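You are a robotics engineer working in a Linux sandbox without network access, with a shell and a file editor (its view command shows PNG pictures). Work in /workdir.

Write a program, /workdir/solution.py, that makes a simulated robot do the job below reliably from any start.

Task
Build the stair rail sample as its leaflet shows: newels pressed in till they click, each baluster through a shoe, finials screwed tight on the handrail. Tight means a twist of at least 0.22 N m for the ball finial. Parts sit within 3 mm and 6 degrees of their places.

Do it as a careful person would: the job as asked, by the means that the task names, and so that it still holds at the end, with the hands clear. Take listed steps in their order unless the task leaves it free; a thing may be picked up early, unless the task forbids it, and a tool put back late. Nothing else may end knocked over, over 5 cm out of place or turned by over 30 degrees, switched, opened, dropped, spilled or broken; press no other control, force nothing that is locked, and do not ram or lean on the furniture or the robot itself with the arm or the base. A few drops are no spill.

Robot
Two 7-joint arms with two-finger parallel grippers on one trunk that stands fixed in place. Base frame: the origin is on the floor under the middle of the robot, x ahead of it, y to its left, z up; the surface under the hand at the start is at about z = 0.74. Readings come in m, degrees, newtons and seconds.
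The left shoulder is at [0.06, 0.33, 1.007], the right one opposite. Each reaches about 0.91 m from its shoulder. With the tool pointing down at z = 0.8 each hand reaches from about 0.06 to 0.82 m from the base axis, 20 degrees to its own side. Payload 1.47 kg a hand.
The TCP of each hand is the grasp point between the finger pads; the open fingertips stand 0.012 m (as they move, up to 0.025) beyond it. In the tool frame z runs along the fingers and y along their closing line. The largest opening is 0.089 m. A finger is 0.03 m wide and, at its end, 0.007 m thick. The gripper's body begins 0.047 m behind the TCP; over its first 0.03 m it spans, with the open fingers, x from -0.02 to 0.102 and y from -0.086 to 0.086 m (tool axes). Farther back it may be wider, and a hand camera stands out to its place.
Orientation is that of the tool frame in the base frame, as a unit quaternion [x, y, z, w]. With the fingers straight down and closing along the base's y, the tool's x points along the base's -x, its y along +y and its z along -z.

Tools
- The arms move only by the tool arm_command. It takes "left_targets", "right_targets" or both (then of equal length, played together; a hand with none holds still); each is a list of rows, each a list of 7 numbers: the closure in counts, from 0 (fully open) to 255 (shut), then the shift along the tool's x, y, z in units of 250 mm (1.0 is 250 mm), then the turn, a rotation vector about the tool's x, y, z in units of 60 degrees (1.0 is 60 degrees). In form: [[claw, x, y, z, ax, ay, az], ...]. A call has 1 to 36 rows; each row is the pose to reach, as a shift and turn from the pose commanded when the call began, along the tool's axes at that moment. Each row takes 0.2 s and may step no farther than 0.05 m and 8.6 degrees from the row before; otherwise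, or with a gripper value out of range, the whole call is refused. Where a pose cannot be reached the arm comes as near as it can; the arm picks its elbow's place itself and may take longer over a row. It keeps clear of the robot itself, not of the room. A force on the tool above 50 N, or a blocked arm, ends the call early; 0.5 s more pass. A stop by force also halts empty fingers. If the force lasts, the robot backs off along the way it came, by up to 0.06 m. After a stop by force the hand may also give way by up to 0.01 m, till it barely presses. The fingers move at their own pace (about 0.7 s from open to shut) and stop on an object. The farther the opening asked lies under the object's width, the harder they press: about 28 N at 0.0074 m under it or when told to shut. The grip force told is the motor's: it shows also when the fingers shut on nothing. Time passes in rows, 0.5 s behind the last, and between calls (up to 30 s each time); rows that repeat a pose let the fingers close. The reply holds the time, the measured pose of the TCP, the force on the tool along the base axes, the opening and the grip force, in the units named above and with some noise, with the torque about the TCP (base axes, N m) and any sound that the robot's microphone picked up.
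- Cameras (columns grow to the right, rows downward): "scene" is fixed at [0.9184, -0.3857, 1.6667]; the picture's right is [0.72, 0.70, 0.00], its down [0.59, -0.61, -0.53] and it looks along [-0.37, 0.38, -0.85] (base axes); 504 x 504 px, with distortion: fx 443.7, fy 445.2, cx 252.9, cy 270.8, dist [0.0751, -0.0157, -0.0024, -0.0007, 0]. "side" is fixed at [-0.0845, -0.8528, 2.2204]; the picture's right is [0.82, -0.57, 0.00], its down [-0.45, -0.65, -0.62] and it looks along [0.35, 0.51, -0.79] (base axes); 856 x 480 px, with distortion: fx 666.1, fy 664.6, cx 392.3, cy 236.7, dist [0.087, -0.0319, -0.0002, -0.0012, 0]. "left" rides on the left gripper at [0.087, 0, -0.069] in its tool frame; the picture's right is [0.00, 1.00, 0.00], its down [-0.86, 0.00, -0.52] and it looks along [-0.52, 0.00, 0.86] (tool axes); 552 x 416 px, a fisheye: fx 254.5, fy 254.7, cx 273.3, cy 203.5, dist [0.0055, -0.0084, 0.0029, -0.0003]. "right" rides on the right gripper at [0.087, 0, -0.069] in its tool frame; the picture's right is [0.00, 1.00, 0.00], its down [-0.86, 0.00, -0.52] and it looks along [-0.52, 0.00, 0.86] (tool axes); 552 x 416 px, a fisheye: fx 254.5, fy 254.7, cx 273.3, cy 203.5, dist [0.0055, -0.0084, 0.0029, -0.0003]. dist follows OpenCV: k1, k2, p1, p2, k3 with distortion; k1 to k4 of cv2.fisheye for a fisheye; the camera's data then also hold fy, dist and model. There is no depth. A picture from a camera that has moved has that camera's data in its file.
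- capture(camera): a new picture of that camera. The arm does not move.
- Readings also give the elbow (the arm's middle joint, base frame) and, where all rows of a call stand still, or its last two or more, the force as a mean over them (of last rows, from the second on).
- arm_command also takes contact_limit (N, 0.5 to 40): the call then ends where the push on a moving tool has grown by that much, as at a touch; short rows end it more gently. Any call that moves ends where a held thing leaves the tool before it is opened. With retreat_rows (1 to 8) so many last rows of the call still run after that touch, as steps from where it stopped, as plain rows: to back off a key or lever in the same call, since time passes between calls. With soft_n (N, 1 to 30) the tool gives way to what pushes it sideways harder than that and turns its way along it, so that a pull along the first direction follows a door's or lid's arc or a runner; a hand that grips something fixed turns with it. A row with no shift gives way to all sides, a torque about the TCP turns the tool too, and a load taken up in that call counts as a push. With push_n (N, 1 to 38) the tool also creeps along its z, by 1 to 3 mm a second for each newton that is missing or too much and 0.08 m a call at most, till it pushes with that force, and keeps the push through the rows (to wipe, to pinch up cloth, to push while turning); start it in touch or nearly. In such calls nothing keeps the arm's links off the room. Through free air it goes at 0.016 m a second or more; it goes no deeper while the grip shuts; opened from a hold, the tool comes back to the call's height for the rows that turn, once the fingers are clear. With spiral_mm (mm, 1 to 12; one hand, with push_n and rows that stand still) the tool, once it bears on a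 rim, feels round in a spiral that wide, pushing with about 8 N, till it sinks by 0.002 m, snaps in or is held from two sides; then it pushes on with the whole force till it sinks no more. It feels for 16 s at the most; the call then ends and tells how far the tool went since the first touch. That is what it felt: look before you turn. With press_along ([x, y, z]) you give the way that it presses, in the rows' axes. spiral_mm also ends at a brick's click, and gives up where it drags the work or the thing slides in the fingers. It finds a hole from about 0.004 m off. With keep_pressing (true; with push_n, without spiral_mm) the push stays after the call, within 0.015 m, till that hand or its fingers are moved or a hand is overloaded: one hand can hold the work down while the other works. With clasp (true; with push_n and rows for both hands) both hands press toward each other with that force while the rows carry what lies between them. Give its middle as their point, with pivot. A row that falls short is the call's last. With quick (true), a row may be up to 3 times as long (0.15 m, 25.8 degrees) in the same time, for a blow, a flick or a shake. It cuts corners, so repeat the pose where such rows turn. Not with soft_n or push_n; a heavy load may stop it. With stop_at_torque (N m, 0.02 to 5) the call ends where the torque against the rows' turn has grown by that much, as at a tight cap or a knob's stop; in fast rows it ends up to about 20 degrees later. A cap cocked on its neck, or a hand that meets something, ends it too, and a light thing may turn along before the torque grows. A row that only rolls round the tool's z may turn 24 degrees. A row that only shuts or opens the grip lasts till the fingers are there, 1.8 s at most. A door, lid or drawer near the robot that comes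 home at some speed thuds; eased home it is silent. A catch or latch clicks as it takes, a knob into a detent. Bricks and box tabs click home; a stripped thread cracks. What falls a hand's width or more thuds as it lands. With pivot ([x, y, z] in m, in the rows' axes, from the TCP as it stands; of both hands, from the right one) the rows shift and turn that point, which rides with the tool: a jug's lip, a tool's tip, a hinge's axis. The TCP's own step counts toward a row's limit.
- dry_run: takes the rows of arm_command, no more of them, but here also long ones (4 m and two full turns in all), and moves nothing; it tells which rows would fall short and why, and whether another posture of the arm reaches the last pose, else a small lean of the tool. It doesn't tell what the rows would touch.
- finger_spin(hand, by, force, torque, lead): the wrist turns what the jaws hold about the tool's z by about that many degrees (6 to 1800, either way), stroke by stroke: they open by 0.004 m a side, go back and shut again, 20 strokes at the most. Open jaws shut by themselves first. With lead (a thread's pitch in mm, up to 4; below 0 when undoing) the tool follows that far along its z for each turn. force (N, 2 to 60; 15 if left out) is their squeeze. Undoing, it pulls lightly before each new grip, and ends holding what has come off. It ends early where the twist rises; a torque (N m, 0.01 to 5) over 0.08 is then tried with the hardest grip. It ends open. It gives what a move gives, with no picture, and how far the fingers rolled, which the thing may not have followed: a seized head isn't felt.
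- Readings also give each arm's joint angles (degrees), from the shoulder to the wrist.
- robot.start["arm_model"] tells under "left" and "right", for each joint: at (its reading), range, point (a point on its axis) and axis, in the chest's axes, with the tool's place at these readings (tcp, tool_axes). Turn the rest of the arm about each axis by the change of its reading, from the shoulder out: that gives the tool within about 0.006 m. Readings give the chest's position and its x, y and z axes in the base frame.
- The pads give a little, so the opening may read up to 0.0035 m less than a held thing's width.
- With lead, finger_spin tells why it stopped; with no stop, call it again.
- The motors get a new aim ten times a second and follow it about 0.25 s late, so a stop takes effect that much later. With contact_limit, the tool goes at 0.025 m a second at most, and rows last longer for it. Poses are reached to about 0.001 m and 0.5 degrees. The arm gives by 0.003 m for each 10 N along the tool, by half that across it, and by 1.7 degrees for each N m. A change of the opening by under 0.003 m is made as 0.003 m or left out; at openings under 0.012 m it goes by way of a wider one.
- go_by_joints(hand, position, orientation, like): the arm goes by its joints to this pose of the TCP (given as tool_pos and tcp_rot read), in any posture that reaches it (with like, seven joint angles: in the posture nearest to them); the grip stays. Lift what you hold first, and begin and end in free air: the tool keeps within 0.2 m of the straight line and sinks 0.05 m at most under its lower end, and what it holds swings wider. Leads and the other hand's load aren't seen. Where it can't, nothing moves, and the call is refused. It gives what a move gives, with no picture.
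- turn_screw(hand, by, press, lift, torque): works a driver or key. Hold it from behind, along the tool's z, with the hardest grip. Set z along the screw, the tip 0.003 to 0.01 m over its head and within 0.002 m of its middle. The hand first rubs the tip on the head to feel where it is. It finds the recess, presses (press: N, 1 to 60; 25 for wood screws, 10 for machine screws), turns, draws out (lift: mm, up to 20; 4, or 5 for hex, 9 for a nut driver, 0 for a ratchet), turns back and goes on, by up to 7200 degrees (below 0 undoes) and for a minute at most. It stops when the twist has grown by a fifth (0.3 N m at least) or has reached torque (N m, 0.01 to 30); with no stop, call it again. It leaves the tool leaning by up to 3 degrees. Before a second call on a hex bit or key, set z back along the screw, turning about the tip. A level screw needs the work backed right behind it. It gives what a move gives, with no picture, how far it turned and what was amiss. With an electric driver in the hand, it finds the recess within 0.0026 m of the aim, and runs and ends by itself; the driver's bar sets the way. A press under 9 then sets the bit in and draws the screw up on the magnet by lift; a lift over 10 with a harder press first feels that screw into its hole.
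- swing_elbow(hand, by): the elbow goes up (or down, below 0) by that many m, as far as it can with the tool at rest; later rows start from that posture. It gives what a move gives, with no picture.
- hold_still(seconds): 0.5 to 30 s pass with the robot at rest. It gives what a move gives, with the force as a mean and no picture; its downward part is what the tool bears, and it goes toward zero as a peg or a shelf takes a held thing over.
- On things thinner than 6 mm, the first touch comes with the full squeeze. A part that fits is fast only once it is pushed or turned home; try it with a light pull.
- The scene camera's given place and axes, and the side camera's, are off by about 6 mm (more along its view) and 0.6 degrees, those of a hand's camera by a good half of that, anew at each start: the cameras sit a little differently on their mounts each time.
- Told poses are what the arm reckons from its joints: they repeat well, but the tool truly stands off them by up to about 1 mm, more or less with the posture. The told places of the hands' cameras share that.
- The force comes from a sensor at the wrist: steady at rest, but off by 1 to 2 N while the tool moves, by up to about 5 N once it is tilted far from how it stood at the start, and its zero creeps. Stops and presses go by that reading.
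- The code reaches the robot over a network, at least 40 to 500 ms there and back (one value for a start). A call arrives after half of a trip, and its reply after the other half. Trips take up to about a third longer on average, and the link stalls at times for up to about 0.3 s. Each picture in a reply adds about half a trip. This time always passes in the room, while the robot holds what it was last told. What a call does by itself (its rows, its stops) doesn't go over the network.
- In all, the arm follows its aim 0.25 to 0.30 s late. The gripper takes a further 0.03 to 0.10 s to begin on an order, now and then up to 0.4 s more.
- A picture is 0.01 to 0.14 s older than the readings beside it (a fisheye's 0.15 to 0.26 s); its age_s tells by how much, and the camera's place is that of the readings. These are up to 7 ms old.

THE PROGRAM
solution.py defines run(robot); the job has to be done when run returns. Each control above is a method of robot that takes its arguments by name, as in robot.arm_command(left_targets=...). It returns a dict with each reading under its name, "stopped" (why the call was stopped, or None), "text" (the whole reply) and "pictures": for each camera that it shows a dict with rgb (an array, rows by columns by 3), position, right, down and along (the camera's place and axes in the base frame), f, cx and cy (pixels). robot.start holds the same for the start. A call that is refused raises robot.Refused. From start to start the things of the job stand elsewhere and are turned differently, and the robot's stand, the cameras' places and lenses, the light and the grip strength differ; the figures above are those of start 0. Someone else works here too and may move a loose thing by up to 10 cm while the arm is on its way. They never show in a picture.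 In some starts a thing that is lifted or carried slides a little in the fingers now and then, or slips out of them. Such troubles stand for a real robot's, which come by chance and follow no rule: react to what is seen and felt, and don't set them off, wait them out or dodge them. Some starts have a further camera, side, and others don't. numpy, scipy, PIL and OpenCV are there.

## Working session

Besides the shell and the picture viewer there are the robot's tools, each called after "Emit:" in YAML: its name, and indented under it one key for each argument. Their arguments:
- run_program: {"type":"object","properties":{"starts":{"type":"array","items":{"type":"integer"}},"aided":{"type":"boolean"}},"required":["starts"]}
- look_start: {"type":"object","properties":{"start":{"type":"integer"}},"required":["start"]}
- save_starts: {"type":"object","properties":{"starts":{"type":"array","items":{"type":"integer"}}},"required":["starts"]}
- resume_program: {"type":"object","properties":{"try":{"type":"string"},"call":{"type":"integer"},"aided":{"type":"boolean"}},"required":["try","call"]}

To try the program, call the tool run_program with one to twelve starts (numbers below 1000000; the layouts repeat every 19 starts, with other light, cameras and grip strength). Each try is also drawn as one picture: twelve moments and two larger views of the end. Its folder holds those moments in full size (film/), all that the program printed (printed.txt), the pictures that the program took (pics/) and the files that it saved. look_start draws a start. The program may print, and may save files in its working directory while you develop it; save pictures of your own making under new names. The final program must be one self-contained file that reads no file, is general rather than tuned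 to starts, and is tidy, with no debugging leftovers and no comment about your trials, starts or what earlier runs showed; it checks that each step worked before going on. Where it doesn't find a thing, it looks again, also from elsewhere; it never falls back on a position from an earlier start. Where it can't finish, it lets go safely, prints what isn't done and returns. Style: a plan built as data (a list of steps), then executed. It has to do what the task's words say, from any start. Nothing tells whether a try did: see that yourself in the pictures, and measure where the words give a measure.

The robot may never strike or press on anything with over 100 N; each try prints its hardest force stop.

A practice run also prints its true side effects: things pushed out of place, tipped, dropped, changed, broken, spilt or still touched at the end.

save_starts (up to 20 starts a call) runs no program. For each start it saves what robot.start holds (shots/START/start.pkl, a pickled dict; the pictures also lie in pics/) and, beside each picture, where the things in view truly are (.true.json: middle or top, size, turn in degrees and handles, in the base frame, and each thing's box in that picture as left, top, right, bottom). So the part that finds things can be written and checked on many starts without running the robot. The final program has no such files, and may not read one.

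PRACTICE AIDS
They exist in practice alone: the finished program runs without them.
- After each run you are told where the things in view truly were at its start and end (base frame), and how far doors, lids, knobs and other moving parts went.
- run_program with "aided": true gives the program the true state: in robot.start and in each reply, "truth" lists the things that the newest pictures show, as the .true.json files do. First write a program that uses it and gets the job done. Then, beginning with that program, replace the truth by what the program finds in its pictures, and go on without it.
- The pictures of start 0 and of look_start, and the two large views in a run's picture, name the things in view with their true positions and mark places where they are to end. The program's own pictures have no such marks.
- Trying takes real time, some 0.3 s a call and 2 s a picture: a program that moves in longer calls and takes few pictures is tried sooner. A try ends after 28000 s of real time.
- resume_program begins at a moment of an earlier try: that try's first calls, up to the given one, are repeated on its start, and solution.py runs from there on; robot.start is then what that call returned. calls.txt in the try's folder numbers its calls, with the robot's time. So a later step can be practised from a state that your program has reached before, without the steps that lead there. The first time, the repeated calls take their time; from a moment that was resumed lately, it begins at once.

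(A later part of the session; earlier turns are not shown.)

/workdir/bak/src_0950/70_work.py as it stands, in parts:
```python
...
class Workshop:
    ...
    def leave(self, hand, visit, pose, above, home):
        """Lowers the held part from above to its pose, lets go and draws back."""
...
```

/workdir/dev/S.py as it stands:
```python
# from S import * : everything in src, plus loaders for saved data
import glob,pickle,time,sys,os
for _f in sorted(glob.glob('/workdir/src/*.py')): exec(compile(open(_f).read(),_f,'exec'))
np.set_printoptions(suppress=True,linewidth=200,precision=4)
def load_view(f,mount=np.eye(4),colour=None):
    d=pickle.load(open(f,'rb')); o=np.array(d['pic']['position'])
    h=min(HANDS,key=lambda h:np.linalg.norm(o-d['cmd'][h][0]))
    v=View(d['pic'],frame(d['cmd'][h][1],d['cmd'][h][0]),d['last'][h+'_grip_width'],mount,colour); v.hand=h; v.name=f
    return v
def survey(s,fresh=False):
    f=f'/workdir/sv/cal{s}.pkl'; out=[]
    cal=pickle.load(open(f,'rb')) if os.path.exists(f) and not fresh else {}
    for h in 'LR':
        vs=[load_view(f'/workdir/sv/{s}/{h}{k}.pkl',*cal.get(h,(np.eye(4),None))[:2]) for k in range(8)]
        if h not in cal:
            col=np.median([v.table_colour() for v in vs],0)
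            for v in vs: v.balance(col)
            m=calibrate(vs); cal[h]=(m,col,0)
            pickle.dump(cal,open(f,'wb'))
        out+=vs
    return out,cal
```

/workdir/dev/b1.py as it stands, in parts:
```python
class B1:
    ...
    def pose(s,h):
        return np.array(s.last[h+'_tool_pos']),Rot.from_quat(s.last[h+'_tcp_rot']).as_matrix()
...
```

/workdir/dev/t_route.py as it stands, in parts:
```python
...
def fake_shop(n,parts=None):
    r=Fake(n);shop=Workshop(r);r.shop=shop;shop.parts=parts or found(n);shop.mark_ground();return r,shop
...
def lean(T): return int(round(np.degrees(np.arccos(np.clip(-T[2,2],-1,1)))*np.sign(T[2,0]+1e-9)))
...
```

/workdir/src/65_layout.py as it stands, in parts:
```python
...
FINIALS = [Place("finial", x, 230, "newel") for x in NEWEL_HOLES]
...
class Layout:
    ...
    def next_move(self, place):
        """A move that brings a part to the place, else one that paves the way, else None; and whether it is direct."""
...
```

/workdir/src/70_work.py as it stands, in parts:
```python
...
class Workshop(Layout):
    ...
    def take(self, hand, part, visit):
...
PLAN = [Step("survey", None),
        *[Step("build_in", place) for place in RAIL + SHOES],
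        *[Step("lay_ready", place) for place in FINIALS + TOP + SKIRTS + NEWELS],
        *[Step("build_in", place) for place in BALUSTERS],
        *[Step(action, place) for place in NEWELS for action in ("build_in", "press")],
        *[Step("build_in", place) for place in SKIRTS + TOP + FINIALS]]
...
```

```bash
cd /workdir; export OMP_NUM_THREADS=1 OPENBLAS_NUM_THREADS=1; cat > /tmp/t2.py <<'EOF'
import sys;sys.path.insert(0,'/workdir/dev')
from x2 import *
import S
r,shop=fake_shop(10)
for step in PLAN[1:7]: getattr(shop,step.action)(step.place)
place=FINIALS[1]
_bm=S.best_move;LOG=[]
def bm(arms,here,there,below=np.inf):
    m=_bm(arms,here,there,below)
    if m: print('   ',here.pose[:3,3].round(3),here.pose[:3,2].round(2),'->',there.pose[:3,3].round(3),there.pose[:3,2].round(2),m.arm.name,lean(m.take.tool),lean(m.leave.tool),round(m.take.width,3),round(m.cost,1),'end',m.leave.pose[:3,2].round(2))
    return m
S.best_move=bm
for k in range(2):
    m,d=shop.next_move(place);print('MOVE',d,m.leave.pose[:3,3].round(3),m.leave.pose[:3,2].round(2),shop.slack);m.part.pose=m.leave.pose
EOF
timeout 560 python3 /tmp/t2.py | cut -c1-170 | tail -50
```

```text
    [ 0.459 -0.352  0.74 ] [0. 0. 1.] -> [ 0.505 -0.165  0.97 ] [0. 0. 1.] right 0 0 0.035 1.9 end [0. 0. 1.]
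    [ 0.641 -0.099  0.74 ] [0. 0. 1.] -> [ 0.505 -0.165  0.97 ] [0. 0. 1.] right 0 0 0.035 1.6 end [0. 0. 1.]
    [ 0.677 -0.113  0.74 ] [0. 0. 1.] -> [ 0.505 -0.165  0.97 ] [0. 0. 1.] right 0 0 0.035 1.6 end [0. 0. 1.]
    [ 0.628 -0.011  0.74 ] [0. 0. 1.] -> [ 0.505 -0.165  0.97 ] [0. 0. 1.] right 0 0 0.035 1.6 end [0. 0. 1.]
    [ 0.471 -0.385  0.74 ] [0. 0. 1.] -> [ 0.505 -0.165  0.97 ] [0. 0. 1.] right 0 0 0.035 1.8 end [0. 0. 1.]
    [ 0.685 -0.007  0.74 ] [0. 0. 1.] -> [ 0.505 -0.165  0.97 ] [0. 0. 1.] right 0 0 0.035 1.8 end [0. 0. 1.]
    [ 0.623 -0.013  0.74 ] [0. 0. 1.] -> [ 0.505 -0.165  0.97 ] [0. 0. 1.] right 0 0 0.035 1.6 end [0. 0. 1.]
    [ 0.505 -0.39   0.74 ] [0. 0. 1.] -> [ 0.505 -0.165  0.97 ] [0. 0. 1.] right 0 0 0.035 1.7 end [0. 0. 1.]
    [ 0.679 -0.064  0.74 ] [0. 0. 1.] -> [ 0.505 -0.165  0.97 ] [0. 0. 1.] right 0 0 0.035 1.7 end [0. 0. 1.]
    [ 0.627 -0.122  0.74 ] [0. 0. 1.] -> [ 0.505 -0.165  0.97 ] [0. 0. 1.] right 0 0 0.035 1.6 end [0. 0. 1.]
    [ 0.542 -0.354  0.74 ] [0. 0. 1.] -> [ 0.505 -0.165  0.97 ] [0. 0. 1.] right 0 0 0.035 1.6 end [0. 0. 1.]
    [ 0.626 -0.066  0.74 ] [0. 0. 1.] -> [ 0.505 -0.165  0.97 ] [0. 0. 1.] right 0 0 0.035 1.6 end [0. 0. 1.]
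    [ 0.516 -0.363  0.74 ] [0. 0. 1.] -> [ 0.505 -0.165  0.97 ] [0. 0. 1.] right 0 0 0.035 1.7 end [0. 0. 1.]
    [ 0.476 -0.385  0.74 ] [0. 0. 1.] -> [ 0.505 -0.165  0.97 ] [0. 0. 1.] right 0 0 0.035 1.8 end [0. 0. 1.]
    [ 0.674 -0.223  0.74 ] [0. 0. 1.] -> [ 0.505 -0.165  0.97 ] [0. 0. 1.] right 0 0 0.035 1.6 end [0. 0. 1.]
    [ 0.474 -0.381  0.74 ] [0. 0. 1.] -> [ 0.505 -0.165  0.97 ] [0. 0. 1.] right 0 0 0.035 1.8 end [0. 0. 1.]
    [ 0.642 -0.108  0.74 ] [0. 0. 1.] -> [ 0.505 -0.165  0.97 ] [0. 0. 1.] right 0 0 0.035 1.6 end [0. 0. 1.]
    [ 0.673 -0.085  0.74 ] [0. 0. 1.] -> [ 0.505 -0.165  0.97 ] [0. 0. 1.] right 0 0 0.035 1.7 end [0. 0. 1.]
    [0.424 0.256 0.74 ] [0. 0. 1.] -> [ 0.505 -0.165  0.97 ] [0. 0. 1.] right 0 0 0.035 1.6 end [0. 0. 1.]
    [ 0.629 -0.026  0.74 ] [0. 0. 1.] -> [ 0.505 -0.165  0.97 ] [0. 0. 1.] right 0 0 0.035 1.6 end [0. 0. 1.]
    [ 0.562 -0.367  0.74 ] [0. 0. 1.] -> [ 0.505 -0.165  0.97 ] [0. 0. 1.] right 0 0 0.035 1.6 end [0. 0. 1.]
    [ 0.526 -0.379  0.74 ] [0. 0. 1.] -> [ 0.505 -0.165  0.97 ] [0. 0. 1.] right 0 0 0.035 1.7 end [0. 0. 1.]
    [ 0.672 -0.123  0.74 ] [0. 0. 1.] -> [ 0.505 -0.165  0.97 ] [0. 0. 1.] right 0 0 0.035 1.7 end [0. 0. 1.]
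    [ 0.491 -0.39   0.74 ] [0. 0. 1.] -> [ 0.505 -0.165  0.97 ] [0. 0. 1.] right 0 0 0.035 1.7 end [0. 0. 1.]
    [ 0.486 -0.422  0.74 ] [0. 0. 1.] -> [ 0.505 -0.165  0.97 ] [0. 0. 1.] right 0 0 0.035 1.7 end [0. 0. 1.]
    [ 0.625 -0.003  0.74 ] [0. 0. 1.] -> [ 0.505 -0.165  0.97 ] [0. 0. 1.] right 0 0 0.035 1.6 end [0. 0. 1.]
    [ 0.46  -0.372  0.74 ] [0. 0. 1.] -> [ 0.505 -0.165  0.97 ] [0. 0. 1.] right 0 0 0.035 1.9 end [0. 0. 1.]
    [ 0.627 -0.173  0.74 ] [0. 0. 1.] -> [ 0.505 -0.165  0.97 ] [0. 0. 1.] right 0 0 0.035 1.6 end [0. 0. 1.]
    [ 0.654 -0.109  0.74 ] [0. 0. 1.] -> [ 0.654 -0.109  0.74 ] [0. 0. 1.] right 0 0 0.035 1.5 end [0. 0. 1.]
    [ 0.654 -0.109  0.74 ] [0. 0. 1.] -> [ 0.654 -0.109  0.74 ] [0. 0. 1.] right 0 0 0.035 1.5 end [0. 0. 1.]
    [ 0.618 -0.006  0.74 ] [0. 0. 1.] -> [ 0.654 -0.109  0.74 ] [0. 0. 1.] right 0 0 0.035 1.6 end [0. 0. 1.]
    [ 0.664 -0.037  0.74 ] [0. 0. 1.] -> [ 0.654 -0.109  0.74 ] [0. 0. 1.] right 0 0 0.035 1.6 end [0. 0. 1.]
    [ 0.672 -0.083  0.74 ] [0. 0. 1.] -> [ 0.654 -0.109  0.74 ] [0. 0. 1.] right 5 5 0.035 1.6 end [0. 0. 1.]
    [ 0.45  -0.354  0.74 ] [0. 0. 1.] -> [ 0.654 -0.109  0.74 ] [0. 0. 1.] right -5 -5 0.035 2.0 end [0. 0. 1.]
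    [ 0.674 -0.069  0.74 ] [0. 0. 1.] -> [ 0.654 -0.109  0.74 ] [0. 0. 1.] right 5 5 0.035 1.6 end [0. 0. 1.]
    [ 0.637 -0.116  0.74 ] [0. 0. 1.] -> [ 0.654 -0.109  0.74 ] [0. 0. 1.] right 0 0 0.035 1.6 end [0. 0. 1.]
    [ 0.699 -0.056  0.757] [-0.41  0.91  0.03] -> [ 0.654 -0.109  0.74 ] [0. 0. 1.] left -33 55 0.035 4.3 end [0. 0. 1.]
    [ 0.619 -0.167  0.757] [0.41 0.91 0.03] -> [ 0.699 -0.056  0.757] [-0.41  0.91  0.03] right -10 20 0.052 4.7 end [-0.41  0.91  0.03]
    [0.395 0.262 0.74 ] [0. 0. 1.] -> [ 0.654 -0.109  0.74 ] [0. 0. 1.] right 0 0 0.035 1.6 end [0. 0. 1.]
    [0.434 0.359 0.74 ] [0. 0. 1.] -> [ 0.654 -0.109  0.74 ] [0. 0. 1.] right 20 20 0.035 2.0 end [0. 0. 1.]
    [ 0.531 -0.354  0.74 ] [0. 0. 1.] -> [ 0.654 -0.109  0.74 ] [0. 0. 1.] right -5 -5 0.035 1.8 end [0. 0. 1.]
    [ 0.65  -0.071  0.74 ] [0. 0. 1.] -> [ 0.654 -0.109  0.74 ] [0. 0. 1.] right 0 0 0.035 1.5 end [0. 0. 1.]
    [ 0.654 -0.105  0.74 ] [0. 0. 1.] -> [ 0.654 -0.109  0.74 ] [0. 0. 1.] right 0 0 0.035 1.6 end [0. 0. 1.]
    [0.419 0.332 0.74 ] [0. 0. 1.] -> [ 0.654 -0.109  0.74 ] [0. 0. 1.] right 15 15 0.035 1.8 end [0. 0. 1.]
    [0.424 0.326 0.74 ] [0. 0. 1.] -> [ 0.654 -0.109  0.74 ] [0. 0. 1.] right 15 15 0.035 1.9 end [0. 0. 1.]
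    [ 0.661 -0.196  0.74 ] [0. 0. 1.] -> [ 0.654 -0.109  0.74 ] [0. 0. 1.] right 0 0 0.035 1.5 end [0. 0. 1.]
    [ 0.484 -0.357  0.757] [ 0.3  -0.95  0.03] -> [ 0.654 -0.109  0.74 ] [0. 0. 1.] right 63 -25 0.035 3.3 end [0. 0. 1.]
    [ 0.619 -0.167  0.757] [0.41 0.91 0.03] -> [ 0.484 -0.357  0.757] [ 0.3  -0.95  0.03] right 2 2 0.052 5.0 end [ 0.3  -0.95  0.03]
    [ 0.681 -0.217  0.757] [-0.1  -0.99  0.03] -> [ 0.654 -0.109  0.74 ] [0. 0. 1.] right 63 -25 0.035 4.0 end [0. 0. 1.]
MOVE False [ 0.484 -0.357  0.757] [ 0.3  -0.95  0.03] 0.0
```

```bash
cd /workdir; ls; wc -l src/*.py; cat src/65_layout.py
```

```text
bak
build.py
dev
log.txt
mont.py
pics
runs
shots
solution.py
src
start0
sv
tr.py
up.py
v
   127 src/00_head.py
   225 src/10_shapes.py
   158 src/20_view.py
   179 src/30_fit.py
   220 src/35_find.py
    92 src/40_chain.py
    87 src/45_arm.py
   228 src/50_plan.py
   142 src/60_hand.py
   159 src/65_layout.py
   452 src/70_work.py
  2069 total

# ---------------------------------------------------------------- choosing moves

# Where a part belongs on the base (mm). It goes onto the hosts within span of it; looks are spots (x, z) of the
# base that have to be seen beforehand, as the laden hand's camera misses them.
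Place = namedtuple("Place", "name x z host span looks", defaults=("nothing", 0, ()))
RAIL = [Place("shoe rail", 0, 32)]
SHOES = [Place("shoe", x, 48, "shoe rail", 102) for x in BALUSTER_HOLES]
BALUSTERS = [Place(kind + " baluster", x, 8, "shoe rail", 102)
             for kind, x in zip(("twisted", "knuckle", "knuckle", "twisted"), BALUSTER_HOLES)]
NEWELS = [Place(kind + " newel", x, 10, looks=((x, 32),)) for kind, x in zip(("white", "oak"), NEWEL_HOLES)]
SKIRTS = [Place(kind + " skirt", x, 32, "newel") for kind, x in zip(("white", "oak"), NEWEL_HOLES)]
TOP = [Place("handrail", 0, 190, "newel", 170, tuple((x, 200) for x in NEWEL_HOLES))]
FINIALS = [Place("finial", x, 230, "newel") for x in NEWEL_HOLES]
PLACES = RAIL + SHOES + BALUSTERS + NEWELS + SKIRTS + TOP + FINIALS


class Layout:
    """The things on the table, and the moves by which a part gets to its place.

    slack is by how much the fingers may come closer to other things than they like, in taking a part.
    stopovers are the poses by way of which a part was meant to go on.
    """

    def __init__(self, hands):
        self.hands, self.parts, self.ground, self.rng = hands, [], None, np.random.default_rng(0)
        self.slack, self.stopovers = 0.0, defaultdict(list)

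    @property
    def base(self):
        return self.named("base")[0]

    def named(self, name):
        return [part for part in self.parts if part.name == name]

    def without(self, *parts):
        return [part for part in self.parts if part not in parts]

    def built_at(self, place):
        return next((part for part in self.parts if part.place is place and part.seat is not None), None)

    def loose_for(self, place, parts):
        """The loose parts that may go to the place, those that were laid ready for it first."""
        fitting = [part for part in parts if part.name == place.name and part.seat is None]
        return [part for part in fitting if part.place is place] or [part for part in fitting if not part.place] \
            or fitting

    def seat_of(self, place):
        return self.base.pose @ shift(place.x * MM, 0, place.z * MM)

    def set_pose(self, part, pose):
        """Notes where a part is; what is built on it moves along."""
        part.pose = pose
        if part.seat is not None:
            part.seat = inverse(self.base.pose) @ pose
        for other in self.parts if part.shape is BASE else []:
            if other.seat is not None:
                other.pose = pose @ other.seat

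    def mark_ground(self):
        """Notes the stretch of the table on which things may be put down."""
        corners = [carry(part.pose, part.shape.corners)[:, :2] for part in self.without(*self.named("leaflet"))]
        self.ground = cv2.convexHull(np.concatenate(corners).astype(np.float32))

    def sites(self, part, place):
        """The part's present site and its seat, among the things as they will stand when its turn comes."""
        others = self.without(part)
        for earlier in PLACES[:PLACES.index(place)]:
            for used in [] if self.built_at(earlier) else self.loose_for(earlier, others)[:1]:
                others[others.index(used)] = Part("", used.shape, self.seat_of(earlier))
        seat = shift(z=HANDLING[part.shape].slide) @ self.seat_of(place)
        return Site(part, part.pose, others, slack=self.slack), Site(part, seat, others, is_seat=True)

    def next_move(self, place):
        """A move that brings a part to the place, else one that paves the way, else None; and whether it is direct."""
        for self.slack in (0.0, 0.002):
            direct = self.direct_move(place)
            move = direct or self.detour(place)
            if move:
                break
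        return move, bool(direct)

    def direct_move(self, place):
        best = None
        for part in self.loose_for(place, self.parts):
            best = best_move(self.hands, *self.sites(part, place), best.cost if best else np.inf) or best
        return best

    def detour(self, place):
        """A move to somewhere on the table: of a part for the place, else of one that stands in its way."""
        options = self.loose_for(place, self.parts)
        for part in options:
            move = self.relay(part, self.sites(part, place)[1])
            if move:
                return move
        for blocker in filter(None, map(self.blocker_of, options)):
            own = next(place for place in PLACES if place.name == blocker.name and not self.built_at(place))
            move = self.relay(blocker, self.sites(blocker, own)[1])
            if move:
                return move
        return None

    def open_site(self, part, others):
        """The part's present site if any hand gets at it among the others, else None."""
        sites = (Site(part, part.pose, others, askew=askew, slack=self.slack) for askew in HANDLING[part.shape].askew)
        return next((site for site in sites if site.is_open(self.hands)), None)

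    def blocker_of(self, part):
        """A loose part that keeps the hands from this one, or None."""
        loose = sorted((other for other in self.without(part) if other.seat is None and other.shape in HANDLING),
                       key=lambda other: np.linalg.norm(other.middle[:2] - part.middle[:2]))
        for count in range(len(loose) + 1):
            if self.open_site(part, self.without(part, *loose[:count])):
                return loose[count - 1] if count else None
        return None

    def resting_places(self, part):
        """Poses on free ground in which the part would lie still, with their gaps: planned ones, then chance ones."""
        is_upset = part.pose[2, 2] < 0.7
        rests = [rest for kind in RESTS[part.shape] for rest in kind if rest.steady and (rest.heights or is_upset)]
        room = joined(placed(other.pose, other.shape.boxes) for other in self.without(part))
        by_chance = (rests[k].at(*self.rng.uniform(*AREA.T), self.rng.uniform(0, 360))
                     for k in self.rng.integers(len(rests), size=8000))
        for pose in itertools.chain(self.stopovers[part], by_chance):
            corners = carry(pose, part.shape.corners[::3])
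            if all(cv2.pointPolygonTest(self.ground, corner[:2], True) > 0.015 for corner in corners):
                gap = gaps(*placed(pose, part.shape.boxes), room, 0.1).min()
                if gap > 0.025:
                    yield pose, gap

    def relay(self, part, there, spare=1):
        """The first of two moves that bring the part to there; with a spare move, at need the first of three."""
        here = self.open_site(part, self.without(part))
        best, below, halfway = None, np.inf, []
        for count, (pose, gap) in enumerate(itertools.islice(self.resting_places(part), 150 if here else 0)):
            cramped = 2 * np.exp(-gap / 0.025)
            second = best_move(self.hands, Site(part, pose, there.others), there, below - cramped - 1)
            if second:
                between = Site(part, pose, here.others)
                halfway.append((round(abs(pose[2, 2] - part.pose[2, 2]), 1), second.cost + cramped, count, between))
                first = best_move(self.hands, here, between, below - cramped - second.cost)
                if first:
                    best, below = first, first.cost + second.cost + cramped
            if best and count > 30:
                break
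        if not best and spare and halfway:
            between = min(halfway)[-1]
            self.stopovers[part].append(between.pose)
            return self.relay(part, between, spare - 1)
        return best

    def roomiest_step(self, part):
        """A short step along the table that takes the part away from the things beside it."""
        room = joined(placed(other.pose, other.shape.boxes) for other in self.without(part))

        def room_after(step):
            return sum(gaps(*placed(shift(*step * share) @ part.pose, part.shape.boxes), room).min()
                       for share in (0.3, 1))
        return max((carry(turn("z", yaw), (0.03, 0, 0)) for yaw in self.rng.uniform(0, 360, 50)), key=room_after)
```

```bash
cd /workdir; cat src/50_plan.py; cat /tmp/t.py; cat /tmp/t2.py; cat dev/t_route.py
```

```text
# ---------------------------------------------------------------- planning grasps and paths

FURNITURE = box_table([(200, 1600, -900, 900, 600, TABLE / MM), (-120, 180, -480, 480, 600, 765),
                       (-100, 30, -50, 50, 600, 1700), (1060, 1600, -900, 900, 600, 1000),
                       (0, 1600, 860, 1000, 600, 1700), (0, 1600, -1000, -860, 600, 1700)])
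COLUMNS = joined(placed(shift(0.06, y) @ turn("z", yaw), box_table([(-75, 75, -75, 75, 740, 1080)]))
                 for y in (-0.33, 0.33) for yaw in (0, 30, 60))
RETREATS = [(0.07, 0), (0.05, 0.04), (0.02, 0.06), (0.045, 0), (0.1, 0), (0.07, 0.07), (0.13, 0), (0.02, 0.11)]

Grasps = namedtuple("Grasps", "tools costs width")
Stop = namedtuple("Stop", "tool joints")
Visit = namedtuple("Visit", "pose tool askew width opening outside raised")
Move = namedtuple("Move", "part arm take leave cost")


class Handling:
    """How a shape is gripped and how it goes into its seat, in millimetres.

    It is gripped across its y on patches (x0, x1, z0, z1). heart is where the pads had best be and need the least
    area they cover. hover is the height over the seat for a last look, slide what it goes by its own weight and
    play how far it may be off and still go in. It is lowered till it is pushed back with touch newtons; with less
    than home to go, it has found its way in. ends are the places along a long part that need a look of their own.
    most_lean limits how the hand may stand at the seat. A small part may be pinched askew by the degrees listed:
    it then turns square in the fingers. sideways is the (width, patch) by which it may be gripped across its z.
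    """

    def __init__(self, shape, width, patches, heart, need, hover, home, play, slide=0, touch=6, ends=(),
                 leans=range(-180, 180, 5), most_lean=91, askew=(0,), sideways=None):
        self.shape, self.touch, self.ends, self.most_lean, self.askew = shape, touch, ends, most_lean, askew
        self.hover, self.home, self.play, self.slide = hover * MM, home * MM, play * MM, slide * MM
        self.sides = np.array(shape.alike()[::max(1, shape.turns // 12)])
        groups = [self._group(lean, patch, heart, need, width * MM) for lean in leans for patch in patches]
        for roll, lean in itertools.product((90, -90) if sideways else (), range(-30, 31, 10)):
            group = self._group(lean, sideways[1], (0, 0), need, sideways[0] * MM)
            groups.append(Grasps(shift(*shape.middle) @ turn("x", roll) @ group.tools, group.costs + 3, group.width))
        self.groups = [group for group in groups if len(group.tools)]

    @staticmethod
    def _group(lean, patch, heart, need, width):
        """The grasps on one patch at one lean, the cheapest first."""
        (x0, x1, z0, z1), tip = patch, finger_tip(width) / MM
        spots = np.stack(np.meshgrid(np.linspace(x0, x1, 15), 0, np.linspace(z0, z1, 15)), -1).reshape(-1, 3)
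        centred = tool_pose(np.clip([heart[0], 0, heart[1]], spots.min(0), spots.max(0)), 0, lean)
        offsets = np.stack(np.meshgrid([-16, -10, -5, 0, 5, 10, 16], 0, np.arange(-tip - 8, 15, 1.5)), -1)
        offsets = offsets.reshape(-1, 3)
        x, _, z = np.moveaxis(carry(inverse(centred), spots) - offsets[:, None], -1, 0)
        touched = (np.abs(x) < 14) & (z < tip - 1) & (z > tip - 36)
        area = touched.mean(1) * (x1 - x0) * (z1 - z0) + 1e-9
        off = np.linalg.norm((touched @ spots)[:, ::2] / (touched.sum(1)[:, None] + 1e-9) - heart, axis=1)
        costs = 1.5 * need / area + off / 60 + np.abs(offsets[:, 0]) / 40 + np.abs(offsets[:, 2] + 5) / 100
        order = np.argsort(costs)
        order = order[area[order] > need]
        tools = np.tile(centred, (len(order), 1, 1))
        tools[:, :3, 3] = carry(centred, offsets[order]) * MM
        return Grasps(tools, costs[order], width)


UPRIGHT = range(-60, 61, 5)
ON_NEWEL = dict(width=42, heart=(0, 158), need=330, hover=37, home=14, play=1.2)
ON_BALUSTER = dict(width=12.7, patches=[(-6, 6, 152, 182), (-6, 6, 40, 78)], heart=(0, 168), need=150, hover=90,
                   home=22, play=0.9)
ON_SKIRT = dict(width=59, patches=[(-29, 29, 0, 17.5)], heart=(0, 9), need=70, hover=223, home=10, play=1.2, slide=20)
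HANDLING = {handling.shape: handling for handling in [
    Handling(SHOE_RAIL, 46, [(x - 14, x + 14, 0, 16) for x in (0, -55, 55)], (0, 8), 150, hover=30, home=6, play=1,
             touch=4, leans=UPRIGHT),
    Handling(HANDRAIL, 52, [(-14, 14, 9, 33)], (0, 20), 330, hover=68, home=5, play=1, touch=3, ends=NEWEL_HOLES,
             leans=[*UPRIGHT, *range(150, 211, 15)], sideways=(40, (-14, 14, -20, 20))),
    Handling(SHOE, 32, [(-16, 16, 0, 9.5)], (0, 5), 28, hover=25, home=10, play=1,
             askew=(0, 15, -15, 30, -30, 42, -42)),
    Handling(TWISTED, **ON_BALUSTER), Handling(KNUCKLE, **ON_BALUSTER),
    Handling(WHITE_NEWEL, patches=[(-21, 21, 135, 178), (-21, 21, 85, 125), (-21, 21, 25, 62)], **ON_NEWEL),
    Handling(OAK_NEWEL, patches=[(-21, 21, 148, 178), (-21, 21, 25, 62)], **ON_NEWEL),
    Handling(WHITE_SKIRT, **ON_SKIRT), Handling(OAK_SKIRT, **ON_SKIRT),
    Handling(FINIAL, 35, [(-4, 4, 30.4, 38.4)], (0, 34.4), 55, hover=48, home=10.5, play=1.2, touch=4,
             most_lean=1, sideways=(52, (-4, 4, -4, 4)))]}


def room_of(parts, *more, slack=0.0):
    """The boxes of the furniture and of the parts; the latter are taken to be smaller all round by slack."""
    boxes = (placed(part.pose, part.shape.boxes) for part in parts)
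    return joined([FURNITURE, COLUMNS, *more, *((poses, halves - slack) for poses, halves in boxes)])


def hand_gaps(tools, opening, room, far=0.02):
    """The least gap of the fingers and of the rest of the hand to the room, for each tool pose."""
    poses, halves = box_table(gripper_rows(opening))
    found = gaps(tools[:, None] @ poses, halves, room, far)
    return found[:, :4].min(1), found[:, 4:].min(1)


def near(room, point, radius):
    keep = point_gaps(point[None], room)[0] < radius
    return room[0][keep], room[1][keep]


def lean_of(tools):
    """Radians by which tools lean away from pointing straight down."""
    return np.arccos(np.clip(-tools[..., 2, 2], -1, 1))


class Site:
    """A pose at which a part is taken or left, among other things. The ways to hold it are keyed (side, group).

    A seat is entered from the part's hover, any other site from where the part is free of its surroundings.
    """

    def __init__(self, part, pose, others, is_seat=False, askew=0, slack=0.0):
        shape = part.shape
        self.part, self.pose, self.others, self.askew, self.handling = part, pose, others, askew, HANDLING[shape]
        self.around = room_of(others, slack=slack)
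        self.room = joined([self.around, placed(pose, shape.boxes)])
        self.close = near(self.room, carry(pose, shape.middle), 0.35)
        self.rise = self.handling.hover - self.handling.slide if is_seat else 0.02 + next(
            z for z in np.arange(0.005, 1, 0.005)
            if gaps(*placed(shift(z=z) @ pose, shape.boxes), self.around).min() > 0.0015)
        self.sides = pose @ turn("z", askew) @ self.handling.sides
        self.firsts = self.sides[:, None] @ np.array([group.tools[0] for group in self.handling.groups])
        self.usable = (is_seat | (np.abs(self.firsts[..., 2, 1]) < 0.55)) & \
            (lean_of(self.firsts) < np.radians(self.handling.most_lean if is_seat else 91))
        self._postures, self._costs, self._crowding, self._visits = {}, {}, {}, {}

    def costs(self, arm):
        """What each key costs the arm as far as is known: 0 before it is tried, infinite where it is of no use."""
        return self._costs.setdefault(arm, np.where(self.usable, 0.0, np.inf))

    def reach(self, arm, groups):
        """Works out the arm's postures for the groups that are marked True."""
        costs = self.costs(arm)
        new = (costs == 0) & groups
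        if new.any():
            postures, strains = arm.chain.postures(self.firsts[new])
            costs[new] = strains + 0.35 * lean_of(self.firsts[new]) ** 2
            self._postures.update({(arm, tuple(key)): posture for key, posture in zip(np.argwhere(new), postures)})

    def keys(self, arm):
        """(key, posture, cost) of the ways to hold it that the arm has been found to reach."""
        costs = self.costs(arm)
        return [(key, self._postures[arm, key], costs[key])
                for key in map(tuple, np.argwhere((costs > 0) & np.isfinite(costs)))]

    def tools(self, key):
        return self.sides[key[0]] @ self.handling.groups[key[1]].tools

    def crowding(self, key):
        """For each grasp of a key: what its lack of room costs, and the opening with which to come and go."""
        if key not in self._crowding:
            tools, width = self.tools(key), self.handling.groups[key[1]].width
            costs, openings = np.full(len(tools), np.inf), np.zeros(len(tools))
            shut = hand_gaps(tools, width, near(self.around, tools[0, :3, 3], 0.12), 0.004)[0]
            span = width * np.abs(turn("z", self.askew)[0, :2]).sum()
            for play, penalty in ((0.005, 0), (0.0025, 0.7)):
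                tried = np.flatnonzero(np.isinf(costs) & (shut > 0.0014))
                fingers, body = hand_gaps(tools[tried], span + 2 * play, self.close)
                fingers = np.minimum(fingers, shut[tried])
                cost = penalty + 2 * np.exp(-np.maximum(body, 0) / 0.005) + np.exp(-np.maximum(fingers, 0) / 0.001)
                costs[tried] = np.where((fingers > 0.0014) & (body > 0.004), cost, np.inf)
                openings[tried] = span + 2 * play
            self._crowding[key] = costs, openings
            for table in self._costs.values() if np.isinf(costs).all() else []:
                table[key] = np.inf
        return self._crowding[key]

    def visit(self, arm, key, grasp):
        """The ways of the empty and of the laden hand at a grasp, or None where they are not clear."""
        if (arm, key, grasp) not in self._visits:
            self._visits[arm, key, grasp] = self._visit(arm, key, grasp)
        if self._visits[arm, key, grasp] is None:
            self.costs(arm)[key] = np.inf
        return self._visits[arm, key, grasp]

    def _visit(self, arm, key, grasp):
        tool, opening, width = self.tools(key)[grasp], self.crowding(key)[1][grasp], self.handling.groups[key[1]].width
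        joints, arrived = arm.chain.solve(tool, self._postures[arm, key], limits=Chain.EASY)
        lifted = line(tool, shift(z=self.rise) @ tool)
        laden = arm.sweep(joints[0], lifted, width, self.around) if arrived[0] else None
        for back, up in [] if laden is None else RETREATS:
            outside = shift(z=up) @ tool @ shift(z=-back)
            empty = arm.sweep(joints[0], line(tool, outside, 0.01), opening, self.room)
            if empty is not None and all(arm.clearance(empty[-1:], wide, self.room) > 0.007
                                         for wide in (opening, 0.012, 0.04, 0.07)):
                return Visit(self.pose, tool, self.askew, width, opening,
                             Stop(outside, empty[-1]), Stop(lifted[-1], laden[-1]))
        return None

    def is_open(self, arms):
        """Whether any hand gets at the part."""
        for arm in arms:
            self.reach(arm, True)
            for key, _, _ in self.keys(arm):
                costs = self.crowding(key)[0] + self.handling.groups[key[1]].costs
                if np.isfinite(costs.min()) and self.visit(arm, key, costs.argmin()):
                    return True
        return False


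def best_move(arms, here, there, below=np.inf):
    """The cheapest move of one hand between two sites, or None; leave.pose is the part's pose at its end."""
    handling, ranked, best, routeless = here.handling, [], None, set()
    for arm in arms:
        for site, other in ((here, there), (there, here)):
            site.reach(arm, np.isfinite(other.costs(arm)).any(0))
        ends = {}
        for key, last, cost in there.keys(arm):
            ends.setdefault(key[1], []).append((key, last, cost))
        for key, first, cost in here.keys(arm):
            ranked += [(cost + more + 0.1 * np.abs(first - last).max(), arm, key, end)
                       for end, last, more in ends.get(key[1], [])]
    ranked.sort(key=lambda item: item[0] + handling.groups[item[2][1]].costs[0])
    for cost, arm, key, end in ranked:
        own = handling.groups[key[1]].costs
        if cost + own[0] > below - 0.15:
            break
        if (arm, key) in routeless or np.isinf(here.costs(arm)[key] + there.costs(arm)[end]) \
                or np.isinf(here.crowding(key)[0]).all():
            continue
        costs = cost + own + here.crowding(key)[0] + there.crowding(end)[0]
        grasp = costs.argmin()
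        take = here.visit(arm, key, grasp) if costs[grasp] < below else None
        leave = take and there.visit(arm, end, grasp)
        if leave:
            load = placed(inverse(take.tool) @ here.pose, handling.shape.boxes)
            if arm.route(take.raised.joints, leave.raised.joints, take.width, here.around, load) is None:
                routeless.add((arm, key))
                continue
            pose = there.pose @ handling.sides[end[0]] @ inverse(handling.sides[key[0]])
            best, below = Move(here.part, arm, take, leave._replace(pose=pose), costs[grasp]), costs[grasp]
    return best
import sys;sys.path.insert(0,'/workdir/dev')
from x2 import *
_d=Workshop.detour
def d(s,place):
    m=_d(s,place)
    if m: print(OUT[-1],m.part.middle.round(3),'->',m.leave.pose[:3,3].round(3),m.leave.pose[2,2].round(1),'w',m.take.width,[p[:3,3].round(2) for p in s.stopovers[m.part]],flush=True)
    return m
Workshop.detour=d
for a in sys.argv[1:]:
    n,seed=map(int,a.split(':'));r,shop=fake_shop(n);shop.rng=np.random.default_rng(seed);play(r,shop,a)
import sys;sys.path.insert(0,'/workdir/dev')
from x2 import *
import S
r,shop=fake_shop(10)
for step in PLAN[1:7]: getattr(shop,step.action)(step.place)
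place=FINIALS[1]
_bm=S.best_move;LOG=[]
def bm(arms,here,there,below=np.inf):
    m=_bm(arms,here,there,below)
    if m: print('   ',here.pose[:3,3].round(3),here.pose[:3,2].round(2),'->',there.pose[:3,3].round(3),there.pose[:3,2].round(2),m.arm.name,lean(m.take.tool),lean(m.leave.tool),round(m.take.width,3),round(m.cost,1),'end',m.leave.pose[:3,2].round(2))
    return m
S.best_move=bm
for k in range(2):
    m,d=shop.next_move(place);print('MOVE',d,m.leave.pose[:3,3].round(3),m.leave.pose[:3,2].round(2),shop.slack);m.part.pose=m.leave.pose
# offline: a fake robot that only does kinematics, to test planning and routes
import sys;sys.path.insert(0,'/workdir/dev')
from t_close import *
class Fake:
    class Refused(Exception): pass
    def __init__(s,n):
        s.start=pickle.load(open(f'/workdir/shots/{n}/start.pkl','rb'));s.arms={h:Arm(h,s.start) for h in HANDS};s.t=0;s.legs=0;s.w={h:0.0889 for h in HANDS};s.shop=None
    def reply(s):
        r={'stopped':None,'text':''}
        for h,a in s.arms.items():
            T=a.chain.forward(a.joints)[0][0]
            r.update({h+'_tool_pos':T[:3,3],h+'_tcp_rot':Rotation.from_matrix(T[:3,:3]).as_quat(),h+'_joint angles':np.degrees(a.joints),h+'_grip_width':s.w[h],h+'_force':[0,0,0],h+'_wrist_torque':[0,0,0]})
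        return r
    def hold_still(s,seconds): s.t+=seconds+.8; return s.reply()
    def go_by_joints(s,hand,position,orientation,like):
        a=s.arms[hand];q,ok=a.chain.solve(frame(Rotation.from_quat(orientation).as_matrix(),position),np.radians(like));assert ok[0]
        P=a.chain.forward(np.linspace(a.joints,q[0],30))[0][:,:3,3];d=unit(P[-1]-P[0]);off=np.linalg.norm(np.cross(P-P[0],d),axis=1).max();sink=min(P[0,2],P[-1,2])-P[:,2].min()
        if off>0.19 or sink>0.045: print('   wide leg',round(off,2),round(sink,3))
        s.t+=1.2+np.degrees(np.abs(q[0]-a.joints).max())/60;s.legs+=1;a.joints=q[0];return s.reply()
    def arm_command(s,**k):
        h='left' if 'left_targets' in k else 'right';a=s.arms[h];rows=np.array(k[h+'_targets']);T=a.chain.forward(a.joints)[0][0]
        q=a.chain.follow(a.joints,[T@frame(Rotation.from_rotvec(r[4:]*60,degrees=True).as_matrix(),r[1:4]*.25) for r in rows])
        if q is None: print('   falls short')
        else: a.joints=q[-1]
        s.t+=len(rows)*.2+.8;s.w[h]=0.0889*(1-rows[-1,0]/255)
        if rows[-1,0]==255 and any(x.way_out or x.held for x in s.shop.hands if x.name==h) and CUR: s.w[h]=CUR[0].width-.001
        return {**s.reply(),'text':'snap'}
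def fake_shop(n,parts=None):
    r=Fake(n);shop=Workshop(r);r.shop=shop;shop.parts=parts or found(n);shop.mark_ground();return r,shop
import types
Hand.look=lambda s:s.wait() or types.SimpleNamespace(tool=s.tool)
Workshop.refit=lambda s,part,*a,**k:(part.pose,0.7,100)
Workshop.is_shifted=lambda *a:False
Fake.finger_spin=lambda s,**k:{**s.reply(),'fingers rolled':2000,'stopped':'the twist at the wrist rose to the torque asked for'}
def lean(T): return int(round(np.degrees(np.arccos(np.clip(-T[2,2],-1,1)))*np.sign(T[2,0]+1e-9)))
OUT=[];CUR=[]
_take=Workshop.take
def take(s,hand,part,visit): CUR[:]=[visit];return _take(s,hand,part,visit)
Workshop.take=take
def desc(m,tag,t): OUT.append(f"{m.part.name[:1]}{m.part.name.split()[-1][:2]}{tag}:{m.arm.name[0]}{lean(m.take.tool)},{lean(m.leave.tool)}{'A%d'%m.take.askew if m.take.askew else ''}({m.cost:.1f}{'' if time.time()-t<10 else ' %ds'%(time.time()-t)})")
_det=Workshop.detour
def det(s,place):
    t=time.time();m=_det(s,place)
    desc(m,'*',t) if m else OUT.append('NO-'+place.name+' %ds'%(time.time()-t));return m
Workshop.detour=det
_dir=Workshop.direct_move
def dire(s,place):
    t=time.time();m=_dir(s,place)
    if m and sys._getframe(2).f_code.co_name=='build_in' and (m.cost>2 or time.time()-t>10): desc(m,'',t)
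    return m
Workshop.direct_move=dire
def play(r,shop,label):
    t=time.time();OUT.clear()
    for step in PLAN[1:]:
        try: getattr(shop,step.action)(step.place)
        except Trouble as e:
            OUT.append(f'FAIL[{step}: {e}]')
            for h in shop.hands: h.held=None
            if step.action=='build_in':
              for p in shop.loose_for(step.place,shop.parts)[:1]: p.place=step.place;p.pose=shop.seat_of(p.place);p.seat=inverse(shop.base.pose)@p.pose
    print(label,'sim',round(r.t),'cpu',round(time.time()-t),*OUT,flush=True)
if __name__=='__main__':
  for n in map(int,sys.argv[1:]): play(*fake_shop(n),n)
```

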